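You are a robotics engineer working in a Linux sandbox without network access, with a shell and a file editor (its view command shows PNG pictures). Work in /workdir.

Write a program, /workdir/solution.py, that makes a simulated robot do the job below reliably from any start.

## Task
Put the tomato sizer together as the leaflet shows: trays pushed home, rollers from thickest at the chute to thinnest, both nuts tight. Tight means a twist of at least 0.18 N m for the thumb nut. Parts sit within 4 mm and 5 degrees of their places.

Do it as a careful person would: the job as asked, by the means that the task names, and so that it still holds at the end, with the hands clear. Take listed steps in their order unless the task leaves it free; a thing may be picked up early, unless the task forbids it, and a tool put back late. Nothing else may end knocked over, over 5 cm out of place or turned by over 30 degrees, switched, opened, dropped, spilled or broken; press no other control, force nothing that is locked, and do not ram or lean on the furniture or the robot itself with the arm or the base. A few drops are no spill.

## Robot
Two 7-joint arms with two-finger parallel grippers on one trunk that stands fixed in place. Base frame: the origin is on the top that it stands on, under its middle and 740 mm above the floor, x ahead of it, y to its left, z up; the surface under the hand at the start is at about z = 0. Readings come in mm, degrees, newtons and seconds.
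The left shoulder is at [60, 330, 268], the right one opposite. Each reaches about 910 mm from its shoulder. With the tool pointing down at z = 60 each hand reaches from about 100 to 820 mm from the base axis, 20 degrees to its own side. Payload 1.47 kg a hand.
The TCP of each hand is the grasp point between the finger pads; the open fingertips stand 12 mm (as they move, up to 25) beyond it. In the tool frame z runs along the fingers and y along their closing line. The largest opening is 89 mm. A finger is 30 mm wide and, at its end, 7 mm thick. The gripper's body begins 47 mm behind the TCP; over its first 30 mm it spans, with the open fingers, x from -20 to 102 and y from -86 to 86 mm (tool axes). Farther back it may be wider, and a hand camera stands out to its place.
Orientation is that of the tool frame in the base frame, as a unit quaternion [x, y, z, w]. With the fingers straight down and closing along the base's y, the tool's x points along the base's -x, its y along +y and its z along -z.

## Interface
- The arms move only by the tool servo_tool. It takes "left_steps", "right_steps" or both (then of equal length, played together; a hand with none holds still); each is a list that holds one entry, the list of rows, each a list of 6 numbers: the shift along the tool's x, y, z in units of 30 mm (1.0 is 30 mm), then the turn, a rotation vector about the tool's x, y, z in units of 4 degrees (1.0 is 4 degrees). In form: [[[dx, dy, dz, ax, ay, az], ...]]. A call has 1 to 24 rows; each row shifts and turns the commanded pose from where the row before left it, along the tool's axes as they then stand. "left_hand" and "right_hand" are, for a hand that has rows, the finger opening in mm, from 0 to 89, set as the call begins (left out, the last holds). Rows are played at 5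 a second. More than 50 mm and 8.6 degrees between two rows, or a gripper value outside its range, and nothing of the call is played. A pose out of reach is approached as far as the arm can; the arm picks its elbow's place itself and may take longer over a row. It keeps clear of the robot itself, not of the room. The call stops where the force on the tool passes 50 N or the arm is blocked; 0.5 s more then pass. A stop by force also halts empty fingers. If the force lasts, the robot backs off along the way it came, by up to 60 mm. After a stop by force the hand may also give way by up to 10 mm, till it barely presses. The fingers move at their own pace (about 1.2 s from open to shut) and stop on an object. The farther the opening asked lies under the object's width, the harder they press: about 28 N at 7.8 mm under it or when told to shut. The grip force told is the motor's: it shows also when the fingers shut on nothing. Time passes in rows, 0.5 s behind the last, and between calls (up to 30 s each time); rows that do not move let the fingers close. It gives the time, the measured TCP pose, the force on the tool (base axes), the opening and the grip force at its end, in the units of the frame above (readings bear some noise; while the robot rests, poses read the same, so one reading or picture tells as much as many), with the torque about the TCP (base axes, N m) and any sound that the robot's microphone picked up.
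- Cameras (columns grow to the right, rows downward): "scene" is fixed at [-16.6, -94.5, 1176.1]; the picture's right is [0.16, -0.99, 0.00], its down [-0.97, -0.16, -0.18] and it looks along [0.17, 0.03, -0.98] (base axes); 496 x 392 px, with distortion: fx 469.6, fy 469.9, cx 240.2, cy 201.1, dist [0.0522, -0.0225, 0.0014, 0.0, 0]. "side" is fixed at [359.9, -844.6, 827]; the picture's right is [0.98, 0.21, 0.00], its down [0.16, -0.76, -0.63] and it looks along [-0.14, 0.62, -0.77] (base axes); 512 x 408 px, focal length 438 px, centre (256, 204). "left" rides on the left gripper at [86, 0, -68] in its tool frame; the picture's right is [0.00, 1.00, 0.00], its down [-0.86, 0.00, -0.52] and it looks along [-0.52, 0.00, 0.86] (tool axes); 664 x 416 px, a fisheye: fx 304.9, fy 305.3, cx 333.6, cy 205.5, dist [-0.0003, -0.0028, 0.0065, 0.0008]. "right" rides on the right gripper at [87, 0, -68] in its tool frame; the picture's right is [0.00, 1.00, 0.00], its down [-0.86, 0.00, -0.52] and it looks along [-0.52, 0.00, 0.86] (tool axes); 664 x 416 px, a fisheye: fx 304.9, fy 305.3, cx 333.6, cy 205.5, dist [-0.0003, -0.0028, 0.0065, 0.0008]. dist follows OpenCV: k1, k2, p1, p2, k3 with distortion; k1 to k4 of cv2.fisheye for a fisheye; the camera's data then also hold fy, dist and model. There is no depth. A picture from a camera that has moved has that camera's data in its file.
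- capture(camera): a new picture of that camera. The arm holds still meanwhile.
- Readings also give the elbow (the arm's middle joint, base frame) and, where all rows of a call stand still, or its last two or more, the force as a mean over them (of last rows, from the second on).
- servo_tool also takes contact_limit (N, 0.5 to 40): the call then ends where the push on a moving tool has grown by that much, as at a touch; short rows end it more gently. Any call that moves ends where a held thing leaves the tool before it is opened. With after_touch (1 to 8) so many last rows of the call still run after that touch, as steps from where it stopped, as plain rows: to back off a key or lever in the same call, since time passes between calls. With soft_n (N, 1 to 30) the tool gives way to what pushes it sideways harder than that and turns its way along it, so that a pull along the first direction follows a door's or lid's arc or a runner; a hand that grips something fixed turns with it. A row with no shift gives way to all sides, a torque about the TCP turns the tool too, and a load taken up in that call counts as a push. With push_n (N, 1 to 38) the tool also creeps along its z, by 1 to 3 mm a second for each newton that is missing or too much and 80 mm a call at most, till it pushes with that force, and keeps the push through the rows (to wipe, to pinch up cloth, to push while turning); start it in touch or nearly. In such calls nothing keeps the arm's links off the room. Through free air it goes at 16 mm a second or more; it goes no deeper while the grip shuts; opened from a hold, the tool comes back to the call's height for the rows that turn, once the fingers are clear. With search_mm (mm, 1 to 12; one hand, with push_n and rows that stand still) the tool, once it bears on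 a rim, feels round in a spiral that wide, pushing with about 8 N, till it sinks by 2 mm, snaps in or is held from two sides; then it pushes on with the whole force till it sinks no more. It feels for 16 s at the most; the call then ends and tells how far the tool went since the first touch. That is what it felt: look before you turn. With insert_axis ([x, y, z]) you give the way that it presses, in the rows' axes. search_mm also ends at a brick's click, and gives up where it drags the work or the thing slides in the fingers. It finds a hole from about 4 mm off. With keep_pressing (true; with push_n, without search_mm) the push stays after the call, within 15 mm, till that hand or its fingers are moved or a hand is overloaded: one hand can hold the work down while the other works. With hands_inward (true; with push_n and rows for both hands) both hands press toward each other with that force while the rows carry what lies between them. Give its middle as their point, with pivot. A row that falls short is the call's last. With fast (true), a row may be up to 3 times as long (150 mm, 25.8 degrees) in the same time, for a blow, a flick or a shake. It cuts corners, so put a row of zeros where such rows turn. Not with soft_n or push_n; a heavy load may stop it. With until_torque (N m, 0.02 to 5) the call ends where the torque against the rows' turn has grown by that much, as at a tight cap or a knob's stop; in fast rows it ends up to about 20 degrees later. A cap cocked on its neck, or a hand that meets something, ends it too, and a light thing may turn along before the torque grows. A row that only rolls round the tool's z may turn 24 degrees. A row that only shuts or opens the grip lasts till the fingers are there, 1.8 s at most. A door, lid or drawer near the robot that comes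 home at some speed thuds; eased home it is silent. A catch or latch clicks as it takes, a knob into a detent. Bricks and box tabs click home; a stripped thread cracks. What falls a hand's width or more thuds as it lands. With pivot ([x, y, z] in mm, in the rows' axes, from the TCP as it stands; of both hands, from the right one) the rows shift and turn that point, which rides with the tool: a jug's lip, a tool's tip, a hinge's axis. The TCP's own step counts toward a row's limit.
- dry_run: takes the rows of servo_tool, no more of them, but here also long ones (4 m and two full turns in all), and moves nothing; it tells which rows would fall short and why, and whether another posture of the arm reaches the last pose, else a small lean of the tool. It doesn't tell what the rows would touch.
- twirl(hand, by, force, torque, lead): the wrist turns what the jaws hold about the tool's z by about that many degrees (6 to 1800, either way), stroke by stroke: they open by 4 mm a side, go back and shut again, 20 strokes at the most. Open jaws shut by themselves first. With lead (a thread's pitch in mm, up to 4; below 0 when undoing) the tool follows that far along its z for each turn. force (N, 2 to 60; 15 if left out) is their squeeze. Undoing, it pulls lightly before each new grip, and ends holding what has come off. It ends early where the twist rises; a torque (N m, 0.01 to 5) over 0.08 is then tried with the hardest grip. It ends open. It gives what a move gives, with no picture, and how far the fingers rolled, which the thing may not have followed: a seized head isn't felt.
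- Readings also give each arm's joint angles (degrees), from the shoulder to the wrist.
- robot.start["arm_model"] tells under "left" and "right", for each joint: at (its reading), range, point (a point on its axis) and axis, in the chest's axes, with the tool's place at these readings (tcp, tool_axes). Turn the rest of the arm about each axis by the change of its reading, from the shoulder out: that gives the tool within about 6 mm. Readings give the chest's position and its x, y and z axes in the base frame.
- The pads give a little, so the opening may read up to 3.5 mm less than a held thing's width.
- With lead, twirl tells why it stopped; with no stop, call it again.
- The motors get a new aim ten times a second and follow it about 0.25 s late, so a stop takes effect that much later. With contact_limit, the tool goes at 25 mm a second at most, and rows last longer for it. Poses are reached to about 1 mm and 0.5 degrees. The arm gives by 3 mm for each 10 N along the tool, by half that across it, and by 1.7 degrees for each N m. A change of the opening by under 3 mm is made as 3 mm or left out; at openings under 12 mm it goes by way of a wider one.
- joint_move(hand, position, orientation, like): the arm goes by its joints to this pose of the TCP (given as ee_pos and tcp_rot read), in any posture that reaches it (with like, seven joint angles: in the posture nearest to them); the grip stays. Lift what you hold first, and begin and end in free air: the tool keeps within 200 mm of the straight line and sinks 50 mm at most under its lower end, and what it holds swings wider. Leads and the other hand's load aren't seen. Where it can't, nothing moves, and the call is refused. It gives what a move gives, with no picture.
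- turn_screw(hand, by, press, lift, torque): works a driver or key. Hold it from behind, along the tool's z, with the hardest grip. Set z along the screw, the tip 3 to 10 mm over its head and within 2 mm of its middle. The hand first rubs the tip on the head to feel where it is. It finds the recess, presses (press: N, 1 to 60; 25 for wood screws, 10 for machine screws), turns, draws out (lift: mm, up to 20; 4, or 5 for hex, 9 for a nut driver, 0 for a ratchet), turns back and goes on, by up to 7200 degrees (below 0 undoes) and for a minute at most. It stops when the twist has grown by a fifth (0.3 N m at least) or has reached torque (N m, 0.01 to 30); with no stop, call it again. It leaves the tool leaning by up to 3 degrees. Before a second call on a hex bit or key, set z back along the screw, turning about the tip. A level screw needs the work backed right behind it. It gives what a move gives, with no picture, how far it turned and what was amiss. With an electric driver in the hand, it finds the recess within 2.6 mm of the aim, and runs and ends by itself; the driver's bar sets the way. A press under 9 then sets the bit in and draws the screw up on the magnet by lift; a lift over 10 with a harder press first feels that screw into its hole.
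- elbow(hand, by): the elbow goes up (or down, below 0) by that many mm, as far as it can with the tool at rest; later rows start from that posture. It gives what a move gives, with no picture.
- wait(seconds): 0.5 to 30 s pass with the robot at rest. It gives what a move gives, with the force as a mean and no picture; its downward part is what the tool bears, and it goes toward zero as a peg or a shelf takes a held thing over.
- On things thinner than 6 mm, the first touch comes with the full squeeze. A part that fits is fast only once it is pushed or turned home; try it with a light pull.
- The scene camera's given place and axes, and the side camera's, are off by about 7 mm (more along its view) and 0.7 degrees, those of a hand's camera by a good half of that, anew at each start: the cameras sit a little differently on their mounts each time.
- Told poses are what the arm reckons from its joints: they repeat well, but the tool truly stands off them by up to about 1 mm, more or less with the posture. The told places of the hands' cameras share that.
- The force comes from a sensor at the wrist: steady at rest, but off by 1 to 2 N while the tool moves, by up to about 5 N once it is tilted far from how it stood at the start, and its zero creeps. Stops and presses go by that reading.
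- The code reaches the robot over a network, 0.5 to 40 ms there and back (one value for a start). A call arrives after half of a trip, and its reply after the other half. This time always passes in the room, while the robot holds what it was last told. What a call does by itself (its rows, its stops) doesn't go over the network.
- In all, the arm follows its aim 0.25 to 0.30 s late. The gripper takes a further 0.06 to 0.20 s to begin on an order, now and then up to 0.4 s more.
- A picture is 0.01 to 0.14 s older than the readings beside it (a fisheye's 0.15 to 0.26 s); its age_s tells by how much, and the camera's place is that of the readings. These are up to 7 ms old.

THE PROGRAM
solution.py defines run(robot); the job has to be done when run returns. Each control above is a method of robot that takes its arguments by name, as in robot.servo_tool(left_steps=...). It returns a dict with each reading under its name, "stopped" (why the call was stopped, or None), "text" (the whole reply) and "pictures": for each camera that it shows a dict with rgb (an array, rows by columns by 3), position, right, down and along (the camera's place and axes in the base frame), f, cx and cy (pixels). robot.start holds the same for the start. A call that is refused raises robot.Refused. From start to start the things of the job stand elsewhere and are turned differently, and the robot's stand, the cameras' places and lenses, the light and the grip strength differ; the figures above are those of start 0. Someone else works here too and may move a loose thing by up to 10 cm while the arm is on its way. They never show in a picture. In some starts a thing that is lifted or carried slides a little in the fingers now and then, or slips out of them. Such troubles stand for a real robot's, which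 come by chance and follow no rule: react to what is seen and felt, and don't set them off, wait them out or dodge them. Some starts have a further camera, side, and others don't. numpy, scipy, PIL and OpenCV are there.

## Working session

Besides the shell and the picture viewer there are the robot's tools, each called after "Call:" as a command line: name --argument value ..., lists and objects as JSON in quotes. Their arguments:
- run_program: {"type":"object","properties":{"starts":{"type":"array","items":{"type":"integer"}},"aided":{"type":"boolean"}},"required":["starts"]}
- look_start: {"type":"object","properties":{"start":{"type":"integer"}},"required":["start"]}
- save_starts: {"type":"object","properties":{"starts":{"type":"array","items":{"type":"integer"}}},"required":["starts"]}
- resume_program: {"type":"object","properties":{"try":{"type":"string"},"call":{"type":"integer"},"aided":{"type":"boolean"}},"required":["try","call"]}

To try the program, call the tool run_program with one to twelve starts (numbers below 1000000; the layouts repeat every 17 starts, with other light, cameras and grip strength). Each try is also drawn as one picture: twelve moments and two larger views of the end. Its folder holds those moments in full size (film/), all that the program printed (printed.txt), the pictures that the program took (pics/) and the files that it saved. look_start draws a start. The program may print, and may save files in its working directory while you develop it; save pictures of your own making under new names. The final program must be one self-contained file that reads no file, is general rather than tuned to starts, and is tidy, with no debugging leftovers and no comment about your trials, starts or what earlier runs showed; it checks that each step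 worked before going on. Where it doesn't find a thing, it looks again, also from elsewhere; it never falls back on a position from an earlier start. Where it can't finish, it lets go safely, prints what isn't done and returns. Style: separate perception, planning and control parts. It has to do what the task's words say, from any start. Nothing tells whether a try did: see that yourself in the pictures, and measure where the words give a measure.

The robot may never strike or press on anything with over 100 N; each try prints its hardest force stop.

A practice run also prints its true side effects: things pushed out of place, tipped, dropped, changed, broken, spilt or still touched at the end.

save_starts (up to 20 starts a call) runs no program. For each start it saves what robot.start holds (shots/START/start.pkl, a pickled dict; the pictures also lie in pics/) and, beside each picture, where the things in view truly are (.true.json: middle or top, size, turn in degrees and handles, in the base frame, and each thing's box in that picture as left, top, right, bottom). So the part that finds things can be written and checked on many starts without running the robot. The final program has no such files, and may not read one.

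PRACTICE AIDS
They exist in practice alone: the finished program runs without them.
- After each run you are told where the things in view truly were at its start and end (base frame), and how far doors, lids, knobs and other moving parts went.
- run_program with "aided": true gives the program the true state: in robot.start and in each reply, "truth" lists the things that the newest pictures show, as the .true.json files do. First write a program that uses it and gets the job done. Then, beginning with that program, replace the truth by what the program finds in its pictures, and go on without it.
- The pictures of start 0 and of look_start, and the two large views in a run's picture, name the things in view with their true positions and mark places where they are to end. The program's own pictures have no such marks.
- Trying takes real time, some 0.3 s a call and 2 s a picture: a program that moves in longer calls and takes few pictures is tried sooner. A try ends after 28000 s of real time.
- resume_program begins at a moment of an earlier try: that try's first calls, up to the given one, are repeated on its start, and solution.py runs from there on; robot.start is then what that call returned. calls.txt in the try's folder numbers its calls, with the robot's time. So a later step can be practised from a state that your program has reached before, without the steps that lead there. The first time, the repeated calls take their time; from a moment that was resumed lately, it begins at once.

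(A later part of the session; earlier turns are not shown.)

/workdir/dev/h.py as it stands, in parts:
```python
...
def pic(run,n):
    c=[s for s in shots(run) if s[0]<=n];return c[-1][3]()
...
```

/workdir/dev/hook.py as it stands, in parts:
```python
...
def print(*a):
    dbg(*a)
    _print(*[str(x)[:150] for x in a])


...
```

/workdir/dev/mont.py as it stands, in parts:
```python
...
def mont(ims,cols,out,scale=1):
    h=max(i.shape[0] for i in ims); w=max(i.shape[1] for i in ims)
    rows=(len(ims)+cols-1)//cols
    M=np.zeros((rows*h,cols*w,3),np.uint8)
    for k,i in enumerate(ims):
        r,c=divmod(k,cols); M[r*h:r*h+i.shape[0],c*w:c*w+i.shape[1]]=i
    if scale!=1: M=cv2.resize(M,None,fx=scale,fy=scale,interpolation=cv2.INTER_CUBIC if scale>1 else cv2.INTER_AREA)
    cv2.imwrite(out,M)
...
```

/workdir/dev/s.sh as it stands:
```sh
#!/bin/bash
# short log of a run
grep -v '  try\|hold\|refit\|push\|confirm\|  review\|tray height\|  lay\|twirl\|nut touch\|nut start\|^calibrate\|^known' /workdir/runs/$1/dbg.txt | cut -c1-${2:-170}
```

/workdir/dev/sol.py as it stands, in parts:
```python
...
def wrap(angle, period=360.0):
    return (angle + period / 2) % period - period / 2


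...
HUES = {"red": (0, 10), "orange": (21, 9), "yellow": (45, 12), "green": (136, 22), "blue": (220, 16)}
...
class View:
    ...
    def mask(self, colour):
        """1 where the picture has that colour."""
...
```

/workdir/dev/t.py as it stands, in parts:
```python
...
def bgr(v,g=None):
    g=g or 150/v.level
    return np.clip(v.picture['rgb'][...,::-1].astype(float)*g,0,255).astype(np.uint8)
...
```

Call:
run_program --starts '[33,34,35,36,37,38,39,40,41,42,43,44]'

```text
start 33: the program ran to its end; ended at 945 s after 350 calls; force stops 0; side effects: none; picture: runs/027_start33/film.png
truly, at the start (base frame, mm): catch tray middle [207.0, -370.0, 17.0], turned -71.0 degrees; catch tray middle [104.0, -479.0, 17.0], turned -103.0 degrees; catch tray middle [130.0, -179.0, 17.0], turned -152.0 degrees; thickest roller middle [232.0, 206.0, 30.0], turned -120.0 degrees; thick roller middle [291.0, 306.0, 30.0], turned -120.0 degrees; thin roller middle [203.0, 156.0, 30.0], turned -120.0 degrees; thinnest roller middle [262.0, 256.0, 30.0], turned -120.0 degrees; keeper bar middle [337.0, -446.0, 6.0], turned -90.0 degrees; keeper bar middle [466.0, -488.0, 6.0], turned 36.0 degrees; thumb nut middle [387.0, 122.0, 9.0], turned 12.0 degrees; thumb nut middle [558.0, 194.0, 9.0], turned -98.0 degrees; leaflet middle [567.0, -126.0, 133.0], turned -89.0 degrees; roller rack middle [247.0, 231.0, 17.0], turned -120.0 degrees
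truly, at the end (base frame, mm): catch tray middle [327.0, -48.0, 21.0], turned -90.0 degrees; catch tray middle [327.0, -105.0, 21.0], turned -90.0 degrees; catch tray middle [327.0, -163.0, 21.0], turned -90.0 degrees; thickest roller middle [350.0, -21.0, 70.0], turned -90.0 degrees; thick roller middle [350.0, -77.0, 70.0], turned -90.0 degrees; thin roller middle [350.0, -133.0, 70.0], turned -90.0 degrees; thinnest roller middle [351.0, -189.0, 70.0], turned -90.0 degrees; keeper bar middle [297.0, -106.0, 84.0], turned 90.0 degrees; keeper bar middle [402.0, -105.0, 84.0], turned 90.0 degrees; thumb nut middle [298.0, -105.0, 99.0], turned 58.0 degrees; thumb nut middle [402.0, -105.0, 99.0], turned 2.0 degrees; guide roller middle [215.0, 510.0, 25.0], turned -90.0 degrees; guide roller middle [215.0, 440.0, 25.0], turned -90.0 degrees; retaining cap middle [295.0, 510.0, 8.0], turned -90.0 degrees; retaining cap middle [295.0, 440.0, 8.0], turned -90.0 degrees; peel plate middle [375.0, 475.0, 36.0], turned -90.0 degrees
The sizer is put together.

start 34: the program ran to its end; ended at 1048 s after 389 calls; force stops 0; side effects: none; picture: runs/027_start34/film.png
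truly, at the start (base frame, mm): catch tray middle [262.0, -387.0, 17.0], turned -93.0 degrees; catch tray middle [179.0, -525.0, 17.0], turned -21.0 degrees; catch tray middle [118.0, -190.0, 17.0], turned 42.0 degrees; thickest roller middle [286.0, 252.0, 30.0], turned -117.0 degrees; thick roller middle [338.0, 355.0, 30.0], turned -117.0 degrees; thin roller middle [259.0, 200.0, 30.0], turned -117.0 degrees; thinnest roller middle [312.0, 304.0, 30.0], turned -117.0 degrees; keeper bar middle [366.0, -418.0, 6.0], turned -92.0 degrees; keeper bar middle [420.0, -410.0, 6.0], turned -89.0 degrees; thumb nut middle [395.0, 95.0, 9.0], turned 100.0 degrees; thumb nut middle [475.0, 181.0, 9.0], turned 122.0 degrees; leaflet middle [579.0, -105.0, 133.0], turned -90.0 degrees; roller rack middle [299.0, 277.0, 17.0], turned -117.0 degrees
truly, at the end (base frame, mm): catch tray middle [327.0, -47.0, 21.0], turned -90.0 degrees; catch tray middle [327.0, -105.0, 21.0], turned -90.0 degrees; catch tray middle [327.0, -163.0, 21.0], turned -90.0 degrees; thickest roller middle [350.0, -21.0, 70.0], turned -90.0 degrees; thick roller middle [349.0, -78.0, 70.0], turned -90.0 degrees; thin roller middle [350.0, -134.0, 70.0], turned -90.0 degrees; thinnest roller middle [350.0, -189.0, 70.0], turned -90.0 degrees; keeper bar middle [298.0, -104.0, 84.0], turned 90.0 degrees; keeper bar middle [401.0, -106.0, 84.0], turned 90.0 degrees; thumb nut middle [298.0, -105.0, 99.0], turned -3.0 degrees; thumb nut middle [402.0, -105.0, 99.0], turned 109.0 degrees; guide roller middle [215.0, 510.0, 25.0], turned -90.0 degrees; guide roller middle [215.0, 440.0, 25.0], turned -90.0 degrees; retaining cap middle [295.0, 510.0, 8.0], turned -90.0 degrees; retaining cap middle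 [295.0, 440.0, 8.0], turned -90.0 degrees; peel plate middle [375.0, 475.0, 36.0], turned -90.0 degrees
The sizer is put together.

start 35: the program ran to its end; ended at 934 s after 492 calls; force stops 0; side effects: none; picture: runs/027_start35/film.png
truly, at the start (base frame, mm): catch tray middle [296.0, -610.0, 17.0], turned -89.0 degrees; catch tray middle [238.0, -776.0, 17.0], turned 154.0 degrees; catch tray middle [203.0, -415.0, 17.0], turned 134.0 degrees; thickest roller middle [229.0, -52.0, 30.0], turned -50.0 degrees; thick roller middle [155.0, 38.0, 30.0], turned -50.0 degrees; thin roller middle [266.0, -96.0, 30.0], turned -50.0 degrees; thinnest roller middle [192.0, -7.0, 30.0], turned -50.0 degrees; keeper bar middle [416.0, -622.0, 6.0], turned -98.0 degrees; keeper bar middle [480.0, -620.0, 6.0], turned 93.0 degrees; thumb nut middle [439.0, -84.0, 9.0], turned -82.0 degrees; thumb nut middle [643.0, -35.0, 9.0], turned 125.0 degrees; peel plate middle [425.0, 225.0, 36.0], turned -90.0 degrees; retaining cap middle [345.0, 190.0, 8.0], turned -90.0 degrees; plate stand middle [425.0, 225.0, 8.0], turned -90.0 degrees; roller rack middle [211.0, -30.0, 17.0], turned -50.0 degrees; guide roller middle [265.0, 190.0, 25.0], turned -90.0 degrees
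truly, at the end (base frame, mm): catch tray middle [377.0, -298.0, 21.0], turned -90.0 degrees; catch tray middle [377.0, -355.0, 21.0], turned -90.0 degrees; catch tray middle [377.0, -413.0, 21.0], turned -90.0 degrees; thickest roller middle [229.0, -52.0, 30.0], turned -50.0 degrees; thick roller middle [155.0, 38.0, 30.0], turned -50.0 degrees; thin roller middle [266.0, -96.0, 30.0], turned -50.0 degrees; thinnest roller middle [192.0, -7.0, 30.0], turned -50.0 degrees; keeper bar middle [416.0, -622.0, 6.0], turned -98.0 degrees; keeper bar middle [480.0, -620.0, 6.0], turned 93.0 degrees; thumb nut middle [439.0, -84.0, 9.0], turned -82.0 degrees; thumb nut middle [643.0, -35.0, 9.0], turned 125.0 degrees; hub flange middle [280.0, 675.0, 25.0], turned -90.0 degrees; cover flange middle [420.0, 675.0, 9.0], turned -90.0 degrees
Trying again: the yellow tray isn't seen in its place.
Trying again: the yellow tray isn't seen in its place.
Trying again: the yellow tray isn't seen in its place.
Trying again: the yellow tray isn't seen in its place.
Trying again: the yellow tray isn't seen in its place.
Trying again: the yellow tray isn't seen in its place.
Trying again: no hand can take the yellow tray.
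Trying again: the yellow tray isn't seen in its place.
Trying again: the yellow tray isn't seen in its place.
Giving up: no hand can take the yellow tray.
Not done: yellow tray, thickest roller, thick roller, thin roller, thinnest roller, back keeper bar, front keeper bar, back thumb nut, front thumb nut

start 36: the program ran to its end; ended at 919 s after 351 calls; force stops 0; side effects: none; picture: runs/027_start36/film.png
truly, at the start (base frame, mm): catch tray middle [201.0, -246.0, 17.0], turned -101.0 degrees; catch tray middle [264.0, -367.0, 17.0], turned -132.0 degrees; catch tray middle [227.0, -96.0, 17.0], turned -99.0 degrees; thickest roller middle [216.0, 242.0, 30.0], turned -105.0 degrees; thick roller middle [245.0, 354.0, 30.0], turned -105.0 degrees; thin roller middle [201.0, 186.0, 30.0], turned -105.0 degrees; thinnest roller middle [230.0, 298.0, 30.0], turned -105.0 degrees; keeper bar middle [405.0, -337.0, 6.0], turned -93.0 degrees; keeper bar middle [446.0, -304.0, 6.0], turned -91.0 degrees; thumb nut middle [587.0, 341.0, 9.0], turned 25.0 degrees; thumb nut middle [557.0, 415.0, 9.0], turned -143.0 degrees; roller rack middle [223.0, 270.0, 17.0], turned -105.0 degrees; leaflet middle [591.0, 58.0, 133.0], turned -87.0 degrees; retaining cap middle [345.0, 590.0, 8.0], turned -90.0 degrees; guide roller middle [265.0, 590.0, 25.0], turned -90.0 degrees
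truly, at the end (base frame, mm): catch tray middle [377.0, 103.0, 21.0], turned -90.0 degrees; catch tray middle [377.0, 45.0, 21.0], turned -90.0 degrees; catch tray middle [377.0, -14.0, 21.0], turned -90.0 degrees; thickest roller middle [401.0, 129.0, 70.0], turned -90.0 degrees; thick roller middle [401.0, 73.0, 70.0], turned -90.0 degrees; thin roller middle [400.0, 17.0, 70.0], turned -90.0 degrees; thinnest roller middle [401.0, -39.0, 70.0], turned -90.0 degrees; keeper bar middle [452.0, 46.0, 84.0], turned -90.0 degrees; keeper bar middle [348.0, 46.0, 84.0], turned -90.0 degrees; thumb nut middle [348.0, 45.0, 99.0], turned -46.0 degrees; thumb nut middle [452.0, 45.0, 99.0], turned 122.0 degrees; guide roller middle [265.0, 660.0, 25.0], turned -90.0 degrees; guide roller middle [265.0, 590.0, 25.0], turned -90.0 degrees; retaining cap middle [345.0, 660.0, 8.0], turned -90.0 degrees; retaining cap middle [345.0, 590.0, 8.0], turned -90.0 degrees; peel plate middle [425.0, 625.0, 36.0], turned -90.0 degrees
The sizer is put together.

start 37: the program ran to its end; ended at 992 s after 371 calls; force stops 0; side effects: none; picture: runs/027_start37/film.png
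truly, at the start (base frame, mm): catch tray middle [343.0, -479.0, 17.0], turned -14.0 degrees; catch tray middle [80.0, -499.0, 17.0], turned -105.0 degrees; catch tray middle [198.0, -207.0, 17.0], turned 23.0 degrees; thickest roller middle [226.0, 166.0, 30.0], turned -127.0 degrees; thick roller middle [296.0, 259.0, 30.0], turned -127.0 degrees; thin roller middle [192.0, 119.0, 30.0], turned -127.0 degrees; thinnest roller middle [261.0, 212.0, 30.0], turned -127.0 degrees; keeper bar middle [420.0, -462.0, 6.0], turned -91.0 degrees; keeper bar middle [475.0, -492.0, 6.0], turned -90.0 degrees; thumb nut middle [473.0, 47.0, 9.0], turned 103.0 degrees; thumb nut middle [495.0, 176.0, 9.0], turned -45.0 degrees; leaflet middle [610.0, -175.0, 133.0], turned -90.0 degrees; roller rack middle [243.0, 189.0, 17.0], turned -127.0 degrees
truly, at the end (base frame, mm): catch tray middle [377.0, -97.0, 21.0], turned -90.0 degrees; catch tray middle [377.0, -156.0, 21.0], turned -90.0 degrees; catch tray middle [377.0, -213.0, 21.0], turned -90.0 degrees; thickest roller middle [399.0, -71.0, 70.0], turned -90.0 degrees; thick roller middle [399.0, -127.0, 70.0], turned -90.0 degrees; thin roller middle [401.0, -184.0, 70.0], turned -90.0 degrees; thinnest roller middle [401.0, -239.0, 70.0], turned 90.0 degrees; keeper bar middle [452.0, -155.0, 84.0], turned 90.0 degrees; keeper bar middle [349.0, -155.0, 84.0], turned 90.0 degrees; thumb nut middle [348.0, -155.0, 99.0], turned 34.0 degrees; thumb nut middle [452.0, -155.0, 99.0], turned -147.0 degrees; guide roller middle [265.0, 460.0, 25.0], turned -90.0 degrees; hub flange middle [280.0, 875.0, 25.0], turned -90.0 degrees; guide roller middle [265.0, 390.0, 25.0], turned -90.0 degrees; retaining cap middle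 [345.0, 460.0, 8.0], turned -90.0 degrees
The sizer is put together.

start 38: the program ran to its end; ended at 1057 s after 463 calls; force stops 0; side effects: none; picture: runs/027_start38/film.png
truly, at the start (base frame, mm): catch tray middle [220.0, -467.0, 17.0], turned 63.0 degrees; catch tray middle [292.0, -624.0, 17.0], turned -40.0 degrees; catch tray middle [252.0, -316.0, 17.0], turned 53.0 degrees; thickest roller middle [186.0, 98.0, 30.0], turned -106.0 degrees; thick roller middle [217.0, 209.0, 30.0], turned -106.0 degrees; thin roller middle [170.0, 42.0, 30.0], turned -106.0 degrees; thinnest roller middle [201.0, 153.0, 30.0], turned -106.0 degrees; keeper bar middle [420.0, -456.0, 6.0], turned -85.0 degrees; keeper bar middle [614.0, -536.0, 6.0], turned -133.0 degrees; thumb nut middle [422.0, 74.0, 9.0], turned 35.0 degrees; thumb nut middle [323.0, 175.0, 9.0], turned -98.0 degrees; leaflet middle [621.0, -173.0, 133.0], turned -87.0 degrees
truly, at the end (base frame, mm): catch tray middle [377.0, -97.0, 21.0], turned -90.0 degrees; catch tray middle [377.0, -155.0, 21.0], turned -90.0 degrees; catch tray middle [377.0, -213.0, 21.0], turned -90.0 degrees; thickest roller middle [400.0, -71.0, 70.0], turned -90.0 degrees; thick roller middle [400.0, -127.0, 70.0], turned -90.0 degrees; thin roller middle [400.0, -183.0, 70.0], turned -90.0 degrees; thinnest roller middle [400.0, -239.0, 70.0], turned 90.0 degrees; keeper bar middle [452.0, -155.0, 84.0], turned 90.0 degrees; keeper bar middle [348.0, -155.0, 84.0], turned -90.0 degrees; thumb nut middle [348.0, -155.0, 99.0], turned 174.0 degrees; thumb nut middle [452.0, -155.0, 99.0], turned -22.0 degrees; guide roller middle [265.0, 460.0, 25.0], turned -90.0 degrees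; guide roller middle [265.0, 390.0, 25.0], turned -90.0 degrees; retaining cap middle [345.0, 460.0, 8.0], turned -90.0 degrees
Trying again: the yellow tray isn't where it was.
Trying again: the right arm didn't get through: it fell short.
Trying again: the part slipped out of the right hand.
The sizer is put together.

start 39: the program ran to its end; ended at 1020 s after 407 calls; force stops 0; side effects: none; picture: runs/027_start39/film.png
truly, at the start (base frame, mm): catch tray middle [198.0, -286.0, 17.0], turned -112.0 degrees; catch tray middle [400.0, -244.0, 17.0], turned -117.0 degrees; catch tray middle [171.0, -119.0, 17.0], turned 143.0 degrees; thickest roller middle [281.0, 317.0, 30.0], turned -65.0 degrees; thick roller middle [231.0, 422.0, 30.0], turned -65.0 degrees; thin roller middle [305.0, 264.0, 30.0], turned -65.0 degrees; thinnest roller middle [256.0, 369.0, 30.0], turned -65.0 degrees; keeper bar middle [338.0, -413.0, 6.0], turned -11.0 degrees; keeper bar middle [524.0, -348.0, 6.0], turned -93.0 degrees; thumb nut middle [531.0, 285.0, 9.0], turned -97.0 degrees; thumb nut middle [457.0, 387.0, 9.0], turned -148.0 degrees; leaflet middle [606.0, 23.0, 133.0], turned -90.0 degrees; roller rack middle [269.0, 342.0, 17.0], turned -65.0 degrees; guide roller middle [265.0, 590.0, 25.0], turned -90.0 degrees; retaining cap middle [345.0, 590.0, 8.0], turned -90.0 degrees
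truly, at the end (base frame, mm): catch tray middle [377.0, 103.0, 21.0], turned -90.0 degrees; catch tray middle [377.0, 45.0, 21.0], turned -90.0 degrees; catch tray middle [377.0, -13.0, 21.0], turned -90.0 degrees; thickest roller middle [400.0, 129.0, 70.0], turned -90.0 degrees; thick roller middle [400.0, 73.0, 70.0], turned -90.0 degrees; thin roller middle [399.0, 17.0, 70.0], turned -90.0 degrees; thinnest roller middle [400.0, -39.0, 70.0], turned -90.0 degrees; keeper bar middle [347.0, 46.0, 84.0], turned 90.0 degrees; keeper bar middle [452.0, 45.0, 84.0], turned -90.0 degrees; thumb nut middle [348.0, 45.0, 99.0], turned -158.0 degrees; thumb nut middle [452.0, 45.0, 99.0], turned 108.0 degrees; guide roller middle [265.0, 660.0, 25.0], turned -90.0 degrees; guide roller middle [265.0, 590.0, 25.0], turned -90.0 degrees; retaining cap middle [345.0, 660.0, 8.0], turned -90.0 degrees; retaining cap middle [345.0, 590.0, 8.0], turned -90.0 degrees; peel plate middle [425.0, 625.0, 36.0], turned -90.0 degrees
Trying again: the part slipped out of the right hand.
The sizer is put together.

start 40: the program ran to its end; ended at 980 s after 390 calls; force stops 0; side effects: none; picture: runs/027_start40/film.png
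truly, at the start (base frame, mm): catch tray middle [256.0, -358.0, 17.0], turned -69.0 degrees; catch tray middle [343.0, -504.0, 17.0], turned 10.0 degrees; catch tray middle [161.0, -108.0, 17.0], turned -135.0 degrees; thickest roller middle [280.0, 209.0, 30.0], turned -74.0 degrees; thick roller middle [248.0, 320.0, 30.0], turned -74.0 degrees; thin roller middle [296.0, 153.0, 30.0], turned -74.0 degrees; thinnest roller middle [264.0, 264.0, 30.0], turned -74.0 degrees; keeper bar middle [433.0, -405.0, 6.0], turned -83.0 degrees; keeper bar middle [492.0, -313.0, 6.0], turned -95.0 degrees; thumb nut middle [429.0, 163.0, 9.0], turned 133.0 degrees; thumb nut middle [395.0, 342.0, 9.0], turned 36.0 degrees; leaflet middle [629.0, -55.0, 133.0], turned -90.0 degrees; roller rack middle [272.0, 236.0, 17.0], turned -74.0 degrees
truly, at the end (base frame, mm): catch tray middle [377.0, 3.0, 21.0], turned -90.0 degrees; catch tray middle [377.0, -55.0, 21.0], turned -90.0 degrees; catch tray middle [377.0, -114.0, 21.0], turned -90.0 degrees; thickest roller middle [401.0, 29.0, 70.0], turned -90.0 degrees; thick roller middle [401.0, -27.0, 70.0], turned -90.0 degrees; thin roller middle [399.0, -83.0, 70.0], turned -90.0 degrees; thinnest roller middle [400.0, -138.0, 70.0], turned 90.0 degrees; keeper bar middle [453.0, -54.0, 84.0], turned 90.0 degrees; keeper bar middle [348.0, -55.0, 84.0], turned 90.0 degrees; thumb nut middle [348.0, -55.0, 99.0], turned 62.0 degrees; thumb nut middle [452.0, -55.0, 99.0], turned -59.0 degrees; guide roller middle [265.0, 560.0, 25.0], turned -90.0 degrees; guide roller middle [265.0, 490.0, 25.0], turned -90.0 degrees; retaining cap middle [345.0, 560.0, 8.0], turned -90.0 degrees; retaining cap middle [345.0, 490.0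, 8.0], turned -90.0 degrees; peel plate middle [425.0, 525.0, 36.0], turned -90.0 degrees
Trying again: the part slipped out of the right hand.
The sizer is put together.

start 41: the program ran to its end; ended at 1032 s after 408 calls; force stops 0; side effects: none; picture: runs/027_start41/film.png
truly, at the start (base frame, mm): catch tray middle [314.0, -376.0, 17.0], turned -103.0 degrees; catch tray middle [227.0, -510.0, 17.0], turned -79.0 degrees; catch tray middle [159.0, -193.0, 17.0], turned 152.0 degrees; thickest roller middle [243.0, 218.0, 30.0], turned -86.0 degrees; thick roller middle [235.0, 334.0, 30.0], turned -86.0 degrees; thin roller middle [247.0, 160.0, 30.0], turned -86.0 degrees; thinnest roller middle [239.0, 276.0, 30.0], turned -86.0 degrees; keeper bar middle [419.0, -382.0, 6.0], turned -94.0 degrees; keeper bar middle [513.0, -385.0, 6.0], turned -71.0 degrees; thumb nut middle [342.0, 186.0, 9.0], turned 83.0 degrees; thumb nut middle [366.0, 336.0, 9.0], turned 87.0 degrees; leaflet middle [603.0, -33.0, 133.0], turned -87.0 degrees; roller rack middle [242.0, 246.0, 17.0], turned -86.0 degrees
truly, at the end (base frame, mm): catch tray middle [377.0, 3.0, 21.0], turned -90.0 degrees; catch tray middle [377.0, -55.0, 21.0], turned -90.0 degrees; catch tray middle [377.0, -113.0, 21.0], turned -90.0 degrees; thickest roller middle [399.0, 29.0, 70.0], turned -90.0 degrees; thick roller middle [400.0, -27.0, 70.0], turned -90.0 degrees; thin roller middle [399.0, -84.0, 70.0], turned -90.0 degrees; thinnest roller middle [401.0, -140.0, 70.0], turned 90.0 degrees; keeper bar middle [452.0, -55.0, 84.0], turned -90.0 degrees; keeper bar middle [349.0, -55.0, 84.0], turned 90.0 degrees; thumb nut middle [348.0, -55.0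, 99.0], turned 57.0 degrees; thumb nut middle [452.0, -55.0, 99.0], turned 52.0 degrees; guide roller middle [265.0, 560.0, 25.0], turned -90.0 degrees; guide roller middle [265.0, 490.0, 25.0], turned -90.0 degrees; retaining cap middle [345.0, 560.0, 8.0], turned -90.0 degrees; retaining cap middle [345.0, 490.0, 8.0], turned -90.0 degrees; peel plate middle [425.0, 525.0, 36.0], turned -90.0 degrees
Trying again: the fingers didn't close on the green tray.
The sizer is put together.

start 42: the program ran to its end; ended at 979 s after 371 calls; force stops 0; side effects: none; picture: runs/027_start42/film.png
truly, at the start (base frame, mm): catch tray middle [251.0, -298.0, 17.0], turned 91.0 degrees; catch tray middle [303.0, -431.0, 17.0], turned 81.0 degrees; catch tray middle [134.0, -46.0, 17.0], turned -144.0 degrees; thickest roller middle [336.0, 296.0, 30.0], turned -85.0 degrees; thick roller middle [326.0, 411.0, 30.0], turned -85.0 degrees; thin roller middle [341.0, 238.0, 30.0], turned -85.0 degrees; thinnest roller middle [331.0, 354.0, 30.0], turned -85.0 degrees; keeper bar middle [403.0, -318.0, 6.0], turned -92.0 degrees; keeper bar middle [547.0, -344.0, 6.0], turned 147.0 degrees; thumb nut middle [457.0, 203.0, 9.0], turned 172.0 degrees; thumb nut middle [455.0, 437.0, 9.0], turned 145.0 degrees; leaflet middle [624.0, -2.0, 133.0], turned -92.0 degrees; roller rack middle [334.0, 324.0, 17.0], turned -85.0 degrees; peel plate middle [425.0, 575.0, 36.0], turned -90.0 degrees; retaining cap middle [345.0, 540.0, 8.0], turned -90.0 degrees; guide roller middle [265.0, 540.0, 25.0], turned -90.0 degrees
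truly, at the end (base frame, mm): catch tray middle [377.0, 53.0, 21.0], turned -90.0 degrees; catch tray middle [377.0, -6.0, 21.0], turned -90.0 degrees; catch tray middle [377.0, -64.0, 21.0], turned -90.0 degrees; thickest roller middle [399.0, 79.0, 70.0], turned -90.0 degrees; thick roller middle [399.0, 23.0, 70.0], turned -90.0 degrees; thin roller middle [400.0, -33.0, 70.0], turned -90.0 degrees; thinnest roller middle [400.0, -88.0, 70.0], turned -90.0 degrees; keeper bar middle [452.0, -4.0, 84.0], turned -90.0 degrees; keeper bar middle [349.0, -4.0, 84.0], turned -90.0 degrees; thumb nut middle [348.0, -5.0, 99.0], turned 47.0 degrees; thumb nut middle [452.0, -5.0, 99.0], turned 97.0 degrees; guide roller middle [265.0, 610.0, 25.0], turned -90.0 degrees; guide roller middle [265.0, 540.0, 25.0], turned -90.0 degrees; retaining cap middle [345.0, 610.0, 8.0], turned -90.0 degrees; retaining cap middle [345.0, 540.0, 8.0], turned -90.0 degrees; peel plate middle [425.0, 575.0, 36.0], turned -90.0 degrees
The sizer is put together.

start 43: the program ran to its end; ended at 934 s after 350 calls; force stops 0; side effects: none; picture: runs/027_start43/film.png
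truly, at the start (base frame, mm): catch tray middle [312.0, -436.0, 17.0], turned -118.0 degrees; catch tray middle [310.0, -572.0, 17.0], turned -103.0 degrees; catch tray middle [238.0, -189.0, 17.0], turned 29.0 degrees; thickest roller middle [206.0, 121.0, 30.0], turned -94.0 degrees; thick roller middle [213.0, 237.0, 30.0], turned -94.0 degrees; thin roller middle [203.0, 63.0, 30.0], turned -94.0 degrees; thinnest roller middle [210.0, 179.0, 30.0], turned -94.0 degrees; keeper bar middle [424.0, -502.0, 6.0], turned -92.0 degrees; keeper bar middle [567.0, -514.0, 6.0], turned -137.0 degrees; thumb nut middle [390.0, 139.0, 9.0], turned -124.0 degrees; thumb nut middle [439.0, 211.0, 9.0], turned 127.0 degrees; leaflet middle [629.0, -155.0, 133.0], turned -90.0 degrees; roller rack middle [208.0, 149.0, 17.0], turned -94.0 degrees
truly, at the end (base frame, mm): catch tray middle [377.0, -97.0, 21.0], turned -91.0 degrees; catch tray middle [377.0, -155.0, 21.0], turned -90.0 degrees; catch tray middle [377.0, -214.0, 21.0], turned -90.0 degrees; thickest roller middle [401.0, -72.0, 70.0], turned -90.0 degrees; thick roller middle [400.0, -127.0, 70.0], turned -90.0 degrees; thin roller middle [400.0, -183.0, 70.0], turned -90.0 degrees; thinnest roller middle [400.0, -239.0, 70.0], turned 90.0 degrees; keeper bar middle [348.0, -156.0, 84.0], turned 90.0 degrees; keeper bar middle [452.0, -156.0, 84.0], turned -90.0 degrees; thumb nut middle [452.0, -155.0, 99.0], turned 163.0 degrees; thumb nut middle [348.0, -155.0, 99.0], turned 86.0 degrees; guide roller middle [265.0, 460.0, 25.0], turned -90.0 degrees; guide roller middle [265.0, 390.0, 25.0], turned -90.0 degrees; retaining cap middle [345.0, 460.0, 8.0], turned -90.0 degrees
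The sizer is put together.

start 44: the program ran to its end; ended at 838 s after 323 calls; force stops 0; side effects: none; picture: runs/027_start44/film.png
truly, at the start (base frame, mm): catch tray middle [354.0, -751.0, 17.0], turned 93.0 degrees; catch tray middle [192.0, -828.0, 17.0], turned -62.0 degrees; catch tray middle [192.0, -560.0, 17.0], turned -73.0 degrees; thickest roller middle [210.0, -159.0, 30.0], turned -77.0 degrees; thick roller middle [185.0, -46.0, 30.0], turned -77.0 degrees; thin roller middle [223.0, -216.0, 30.0], turned -77.0 degrees; thinnest roller middle [198.0, -103.0, 30.0], turned -77.0 degrees; keeper bar middle [501.0, -768.0, 6.0], turned -89.0 degrees; keeper bar middle [460.0, -761.0, 6.0], turned -88.0 degrees; thumb nut middle [467.0, -205.0, 9.0], turned -90.0 degrees; thumb nut middle [511.0, -132.0, 9.0], turned -165.0 degrees; peel plate middle [425.0, 125.0, 36.0], turned -90.0 degrees; retaining cap middle [345.0, 90.0, 8.0], turned -90.0 degrees; guide roller middle [265.0, 90.0, 25.0], turned -90.0 degrees; plate stand middle [425.0, 125.0, 8.0], turned -90.0 degrees; retaining cap middle [345.0, 160.0, 8.0], turned -90.0 degrees
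truly, at the end (base frame, mm): catch tray middle [377.0, -397.0, 21.0], turned -90.0 degrees; catch tray middle [377.0, -455.0, 21.0], turned -90.0 degrees; catch tray middle [377.0, -513.0, 21.0], turned -90.0 degrees; thickest roller middle [400.0, -371.0, 70.0], turned -90.0 degrees; thick roller middle [399.0, -427.0, 70.0], turned -90.0 degrees; thin roller middle [399.0, -483.0, 70.0], turned -90.0 degrees; thinnest roller middle [399.0, -539.0, 70.0], turned -90.0 degrees; keeper bar middle [348.0, -455.0, 84.0], turned -90.0 degrees; keeper bar middle [453.0, -455.0, 84.0], turned -90.0 degrees; thumb nut middle [452.0, -455.0, 99.0], turned -135.0 degrees; thumb nut middle [348.0, -455.0, 99.0], turned 92.0 degrees; basil label roll middle [275.0, 690.0, 23.0], turned -90.0 degrees; hub flange middle [280.0, 575.0, 25.0], turned -90.0 degrees; cover flange middle [420.0, 575.0, 9.0], turned -90.0 degrees
The sizer is put together.
```

```bash
cd /workdir && grep -v '  try\|push try\|untwist' runs/027_start35/dbg.txt | cut -c1-200 | head -60; for s in 38 39 40 41; do echo == $s; dev/s.sh 027_start$s | grep -v "^PLAN"; done
```

```text
calibrate right 3 [ 399.9 -355.4   -0.1    0.     0.     0. ] 0.85 #24
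calibrate left 1 [ 399.7 -354.9    0.4    0.     0.    -0.1] 0.87 #31
known 11 True 4 #51
PLAN green tray right 109.5 #54
  refit green tray [0.1 1.1 0.  0.  0.  0.1] 0.78 1.0 #56
  hold [-0.3  0.   0.1 -0.  -0.  -0. ] 0.47 0.73 #61
  hold [-0.3 -0.1  0.7  0.   0.1  0.1] 0.92 0.71 #67
  tray height -0.7 #70
  push -0.1 [-1.2 -0.2  0.7] stopped in row 11 (right hand): touch #79
  confirm green tray [-0.3 -0.2  0.2 -0.   0.1 -0.2] 0.5 0.98 0.67 #83
PLAN red tray right 180.8 #86
  refit red tray [-0.6 -0.8 -0.   0.   0.  -0.2] 0.98 1.0 #88
  hold [ 0.9  0.1 -0.5  0.   0.  -0. ] 1.0 0.57 #93
  hold [ 0.1 -0.2  0.3 -0.   0.3  0.1] 1.0 0.43 #100
  tray height -0.3 #103
  push -0.0 [-2.   0.   0.7] stopped in row 11 (right hand): touch #112
  confirm red tray [ 0.3  0.6  1.1 -0.   0.  -0.1] 1.4 1.0 0.67 #116
PLAN yellow tray right 238.8 #118
  refit yellow tray [-0.7 -0.7  0.   0.   0.   0.1] 1.0 1.0 #120
  hold [-0.7  0.  -0.7 -0.  -0.  -0. ] 0.94 0.85 #125
  hold [-0.  -0.2  0.4  0.  -0.5  0.2] 1.0 0.9 #132
  tray height -0.7 #135
  push -0.1 [-2.  -0.3  0.2] stopped in row 10 (right hand): touch #144
  confirm yellow tray [ 0.1  0.5  0.4 -0.   0.1 -0.2] 1.0 0.34 0.67 #148
Trying again: the yellow tray isn't seen in its place. #148
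  review red tray [-0.6  0.7 -0.8  0.1 -0.3 -0. ] 1.5 0.76 1.0 #167
  review green tray [-0.8 -1.1 -1.1 -1.2 -0.3  0.1] 1.8 0.63 1.0 #167
lead yellow tray [ 312.5 -355.4    0. ] #167
  locate yellow tray 3 2941 [ 390.5 -351.6   22.6] [ 390.3 -354.5   20.2] 1 2.5 0.68 0.7 1.0 [(0.96, 1), (0.85, 177), (0.82, 0), (0.81, 2)] #182
  locate yellow tray 3 261 [ 387.9 -352.8   27.4] [ 390.3 -354.5   20.2] 1 2.5 0.69 0.64 1.0 [(0.95, 1), (0.85, 177), (0.84, 0), (0.8, 2)] #182
  push -0.0 [-1.6 -0.3  0.3] stopped in row 6 (right hand): touch #187
  confirm yellow tray [ 0.2  0.3  0.9 -0.   0.2 -0.1] 1.1 0.33 0.72 #191
Trying again: the yellow tray isn't seen in its place. #191
  review red tray [-0.3  0.5 -0.9  0.2 -0.4 -0.1] 1.4 0.82 1.0 #210
  review green tray [-0.3 -1.3 -1.1 -1.5 -0.6  0.2] 1.9 0.65 1.0 #210
lead yellow tray [ 390.3 -354.5    0. ] #210
  locate yellow tray 3 3656 [ 391.4 -352.2   22.7] [ 390.3 -354.1   20.3] 4 1.1 0.72 0.48 1.0 [(0.91, 4), (0.89, 176), (0.86, 4), (0.82, 175)] #225
  locate yellow tray 3 48 [ 371.2 -354.6   28.3] [ 390.7 -353.6   17. ] 0 0.0 0.49 0.48 1.0 [(0.76, 0), (0.49, 174), (0.47, 175), (0.43, 5)] #225
  push -0.0 [-1.1 -0.5  0.2] stopped in row 6 (right hand): touch #230
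  confirm yellow tray [ 0.   0.2  0.7 -0.   0.2 -0.3] 1.0 0.33 0.7 #234
Trying again: the yellow tray isn't seen in its place. #234
  review red tray [-0.6  0.6 -1.3  0.1 -0.2 -0. ] 1.7 0.76 1.0 #253
  review green tray [-0.7 -0.9 -1.5 -1.1 -0.1  0.2] 1.9 0.66 1.0 #253
lead yellow tray [ 390.3 -354.1    0. ] #253
  locate yellow tray 3 3603 [ 390.1 -355.    28.7] [ 391.  -353.9   17. ] 0 0.0 0.6 0.57 1.0 [(0.91, 0), (0.86, 4), (0.82, 175), (0.57, 19)] #268
  locate yellow tray 3 63 [ 387.9 -354.1   27.9] [ 390.9 -353.9   17. ] 0 -0.0 0.6 0.56 1.0 [(0.91, 0), (0.87, 175), (0.85, 4), (0.81, 175)] #268
  push -0.1 [-1.7 -0.5  0.1] stopped in row 5 (right hand): touch #273
  confirm yellow tray [ 0.   0.2  0.1  0.   0.  -0.2] 0.4 0.31 0.72 #277
Trying again: the yellow tray isn't seen in its place. #277
  review red tray [-0.6  0.5 -1.1  0.  -0.1 -0.1] 1.5 0.81 1.0 #296
  review green tray [-0.7 -1.1 -1.  -1.4 -0.3  0.3] 1.8 0.66 1.0 #296
lead yellow tray [ 390.9 -353.9    0. ] #296
  locate yellow tray 3 3581 [ 392.  -351.8   23.4] [ 390.1 -354.3   20.4] 4 1.1 0.71 0.5 1.0 [(0.91, 4), (0.88, 176), (0.83, 176), (0.81, 0)] #311
  locate yellow tray 3 64 [ 386.  -355.6   30.1] [ 390.1 -354.3   20.4] 4 1.0 0.71 0.5 1.0 [(0.91, 4), (0.88, 175), (0.86, 0), (0.83, 5)] #311
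  push 0.2 [-1.5 -0.6 -0.8] stopped in row 6 (right hand): touch #316
  confirm yellow tray [ 0.1  0.3  0.8 -0.   0.2 -0.1] 1.1 0.33 0.71 #320
Trying again: the yellow tray isn't seen in its place. #320
  review red tray [-0.5  0.3 -1.4 -0.1 -0.3 -0.1] 1.9 0.78 1.0 #339
  review green tray [-0.4 -1.  -1.7 -1.3 -0.6  0.2] 2.5 0.66 1.0 #339
lead yellow tray [ 390.1 -354.3    0. ] #339
== 38
Trying again: the yellow tray isn't where it was. #98
lead yellow tray [ 301.5 -614.2    0. ] #101
  locate yellow tray 3 5831 [ 234.5 -548.1   19.6] [ 235.8 -549.2   17. ] 0 -0.0 0.93 0.98 1.0 [(1.41, 0), (1.19, 0), (0.94, 180), (0.87, 180)] #117
Trying again: the right arm didn't get through: it fell short. #202
  untwist right [-72.7 -29.1  -1.8 129.3  -0.8  79.9   0.8] None #246
Trying again: the part slipped out of the right hand. #344
  LOST at [  26.8 -288.3  197.9] from [  20.6 -300.2    0. ] #344
  TRUTH keeper bar [] #349
lead keeper bar [ 426.4 -444.     0. ] #349
  locate keeper bar 3 1889 [ 423.5 -455.4   10.5] [ 424.2 -456.7    6. ] 0 -0.0 0.96 0.64 1.0 [(1.55, 0), (0.78, 90)] #364
The sizer is put together. #487
== 39
  untwist left [-72.8 -29.2  -1.6 128.9  -0.9  80.1   1. ] None #61
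  untwist right [-72.7 -29.1  -1.8 129.1  -0.9  80.1   1. ] None #161
Trying again: the part slipped out of the right hand. #280
  LOST at [ -45.  -437.3  172.5] from [ -62.8 -456.8   -0.2] #280
  TRUTH keeper bar [] #285
lead keeper bar [ 355.  -393.4    0. ] #285
  locate keeper bar 3 1193 [ 343.6 -396.6   11.1] [ 345.5 -397.     8. ] 90 0.0 0.81 0.18 1.0 [(1.04, 90), (1.02, 90), (0.56, 0)] #300
lead keeper bar [ 360.1 -356.2    0. ] #313
  locate keeper bar 3 1488 [ 361.7 -359.7    9.7] [ 359.9 -360.2    6. ] 0 0.0 0.8 0.61 1.0 [(1.37, 0), (0.82, 90)] #329
The sizer is put together. #430
== 40
Trying again: the part slipped out of the right hand. #274
  LOST at [  92.8 -257.    49.2] from [  92.  -257.5   -0.4] #274
  TRUTH keeper bar [] #280
lead keeper bar [ 492.8 -313.     0. ] #280
  locate keeper bar 3 1693 [ 493.7 -312.7   11.6] [ 494.  -313.1    6. ] 0 -0.0 0.93 0.57 1.0 [(1.47, 0), (0.97, 90), (0.87, 90)] #295
The sizer is put together. #412
== 41
Trying again: the fingers didn't close on the green tray. #67
lead green tray [ 328.  -379.3    0. ] #69
  locate green tray 3 4309 [ 328.2 -492.8   27.9] [ 326.6 -491.8   25. ] 90 0.0 0.82 0.6 1.0 [(1.14, 90), (1.1, 90), (1.0, 90), (0.98, 90)] #85
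lead green tray [ 240.5 -495.     0. ] #167
  locate green tray 3 4087 [ 237.2 -509.8   26.1] [ 239.  -509.5   17. ] 0 -0.0 0.81 0.6 1.0 [(1.13, 0), (0.94, 0), (0.72, 180), (0.67, 180)] #183
The sizer is put together. #430
```

```bash
cd /workdir && grep -h "  confirm" runs/027_*/dbg.txt | awk '{n=NF; print $2,$3,$(n-3),$(n-2),$(n-1)}' | python -c "
import sys,collections,numpy as np
d=collections.defaultdict(list)
for l in sys.stdin:
    a=l.split();d[a[0]+' '+a[1]].append([float(x) for x in a[2:]])
for k,v in d.items():
    v=np.array(v);print(k,'err',np.sort(v[:,0])[::-1][:5],'sup',np.sort(v[:,1])[:8])
"; echo; grep -h "  review" runs/027_*/dbg.txt | awk '{n=NF; print $2,$3,$(n-3),$(n-2),$(n-1)}' | python -c "
import sys,collections,numpy as np
d=collections.defaultdict(list)
for l in sys.stdin:
    a=l.split();d[a[0]+' '+a[1]].append([float(x) for x in a[2:]])
for k,v in d.items():
    v=np.array(v);print(k,'err',np.sort(v[:,0])[::-1][:5],'sup',np.sort(v[:,1])[:8])
"
```

```text
green tray err [1.7 1.3 1.3 1.3 1.1] sup [0.96 0.96 0.96 0.96 0.97 0.98 0.98 1.  ]
yellow tray err [1.9 1.9 1.8 1.6 1.5] sup [0.27 0.27 0.31 0.33 0.33 0.33 0.34 0.35]
red tray err [2.  1.7 1.6 1.5 1.5] sup [0.86 0.96 0.96 0.98 0.98 0.98 1.   1.  ]
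thickest roller err [2.9 2.1 1.8 1.8 1.7] sup [0.91 0.94 0.94 0.94 0.94 0.94 0.94 0.94]
thick roller err [4.2 4.1 3.7 3.4 3.3] sup [0.94 0.94 0.94 0.94 0.97 0.97 0.97 0.97]
thin roller err [4.1 3.8 3.8 3.6 3.4] sup [0.91 0.91 0.92 0.92 0.94 0.94 0.97 0.97]
thinnest roller err [3.5 3.3 2.6 2.3 2. ] sup [0.92 0.95 0.96 0.96 0.96 0.97 0.97 0.97]
back keeper err [7.5 6.7 6.7 3.7 3.7] sup [0.94 0.94 0.94 0.94 0.95 0.97 0.98 0.99]
front keeper err [6.1 5.3 4.6 4.3 3.6] sup [0.94 0.94 0.97 0.97 0.97 0.97 0.97 0.97]
back thumb err [0.9 0.9 0.7 0.7 0.6] sup [0.62 0.65 0.73 0.85 0.96 0.98 1.   1.  ]
front thumb err [1.1 0.7 0.7 0.6 0.6] sup [0.67 0.69 0.69 0.69 0.69 0.71 0.73 0.73]

red tray err [2.5 2.4 2.4 2.  2. ] sup [0.68 0.73 0.75 0.76 0.76 0.76 0.76 0.77]
yellow tray err [2.6 2.3 2.2 2.2 2.2] sup [0.68 0.69 0.73 0.74 0.74 0.75 0.79 0.79]
green tray err [2.5 2.4 2.3 2.3 2.1] sup [0.56 0.58 0.62 0.63 0.63 0.64 0.64 0.65]
```

```bash
cd /workdir/dev && cat > t21.py <<'E'
# confirm pictures with mask and hue statistics
from fake import *
ims=[]
for a in sys.argv[1:]:
    run,n,col=a.split(':');v=pic(run,int(n));im=bgr(v);m=v.mask(col)
    b=im.copy();b[m>.5]=(255,0,255);ims+=[np.ascontiguousarray(im[::-1,::-1]),np.ascontiguousarray(b[::-1,::-1])]
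    h,s,val=cv2.split(v.hsv);k=(abs(wrap(h-HUES[col][0]))<25)&(s>.25)
    print(a,'hue',np.percentile(h[k],[2,10,50,90,98]).round(),'sat',np.percentile(s[k],[2,10,50,90]).round(2),'level',v.level)
mont(ims,2,'/workdir/v/m1.png')
E
python t21.py 027_start35:148:yellow 027_start41:62:green; cd ..; grep "confirm yellow" runs/027_*/dbg.txt | grep -v start35 | cut -c1-150; python dev/h.py calls 027_start41 56 70 | cut -c1-250
```

```text
027_start35:148:yellow hue [20. 21. 41. 45. 61.] sat [0.3  0.47 0.74 0.87] level 129.0
027_start41:62:green hue [113. 117. 138. 154. 160.] sat [0.26 0.32 0.55 0.9 ] level 116.0
runs/027_start33/dbg.txt:  confirm yellow tray [ 0.6  0.5  1.  -0.   0.   0.1] 1.3 0.92 0.7 #124
runs/027_start34/dbg.txt:  confirm yellow tray [ 0.5  0.7  1.2 -0.  -0.  -0. ] 1.5 1.0 0.72 #126
runs/027_start36/dbg.txt:  confirm yellow tray [-0.2  0.   0.7  0.   0.1  0.1] 0.8 0.9 0.75 #128
runs/027_start37/dbg.txt:  confirm yellow tray [0.3 0.1 1.3 0.  0.2 0.1] 1.6 0.98 0.73 #160
runs/027_start38/dbg.txt:  confirm yellow tray [ 0.5  0.1  1.3 -0.   0.1  0.1] 1.5 0.98 0.7 #148
runs/027_start39/dbg.txt:  confirm yellow tray [-0.   0.2  0.8 -0.   0.4 -0. ] 1.1 1.0 0.67 #92
runs/027_start40/dbg.txt:  confirm yellow tray [ 0.4  0.2  1.2  0.  -0.   0.1] 1.3 0.93 0.65 #124
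runs/027_start41/dbg.txt:  confirm yellow tray [ 0.3  0.4  1.1 -0.  -0.1  0.2] 1.4 0.98 0.73 #154
runs/027_start42/dbg.txt:  confirm yellow tray [ 0.1 -0.1  1.7 -0.   0.2  0. ] 1.9 0.92 0.7 #133
runs/027_start43/dbg.txt:  confirm yellow tray [0.5 0.1 1.6 0.  0.2 0.3] 1.9 0.82 0.71 #156
runs/027_start44/dbg.txt:  confirm yellow tray [ 0.4  0.3  1.7 -0.  -0.  -0.1] 1.8 0.84 0.69 #109
56 servo_tool 12 {'right_hand': 89.0} 104.5 [303.0, 187.5, 305.9] [0.7, -0.4, -1.0] 88.8 [  8  14  55 100  12  60 -64] []
57 wait 0 {'seconds': 0.5} 105.5 [303.2, 187.6, 305.9] [0.6, -0.8, -1.1] 88.8 [  8  14  55 100  12  60 -64] []
58 capture {'camera': 'right'}
59 dry_run 24 {} ['every row is in reach']
60 servo_tool 24 {'right_hand': 89.0} 111.4 [349.1, -366.5, 116.1] [0.3, 0.1, 0.1] 88.8 [-34 -29  29 162  19  45 -14] []
61 servo_tool 3 {'right_hand': 89.0} 112.5 [307.1, -375.5, 107.7] [0.1, -0.3, 0.1] 88.8 [-34 -38  27 168  22  49 -14] []
62 wait 0 {'seconds': 0.5} 113.5 [307.6, -375.6, 108.1] [0.2, -0.1, 0.0] 88.8 [-34 -38  27 168  22  49 -14] []
63 capture {'camera': 'right'}
64 servo_tool 5 {'right_hand': 68.0} 115.3 [306.2, -374.3, 95.4] [0.1, 0.0, 0.1] 68.0 [-34 -36  28 169  23  45 -14] []
65 servo_tool 17 {'contact_limit': 6} 119.2 [305.7, -374.4, 38.7] [0.2, 0.3, -0.1] 68.0 [-35 -20  32 172  24  27 -13] []
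66 servo_tool 1 {'right_hand': 0.0} 121.0 [305.6, -374.3, 38.5] [0.1, 0.1, 0.6] 2.9 [-35 -20  32 172  24  27 -13] []
67 servo_tool 7 {} 122.9 [306.1, -374.3, 170.7] [0.1, -0.2, -0.4] 2.9 [-34 -46  23 162  19  64 -14] []
68 servo_tool 1 {'right_hand': 89.0} 124.6 [306.4, -374.3, 169.9] [0.0, 0.0, 0.1] 88.8 [-34 -46  23 162  19  63 -14] ['heard: thud']
69 dry_run 24 {} ['every row is in reach']
```

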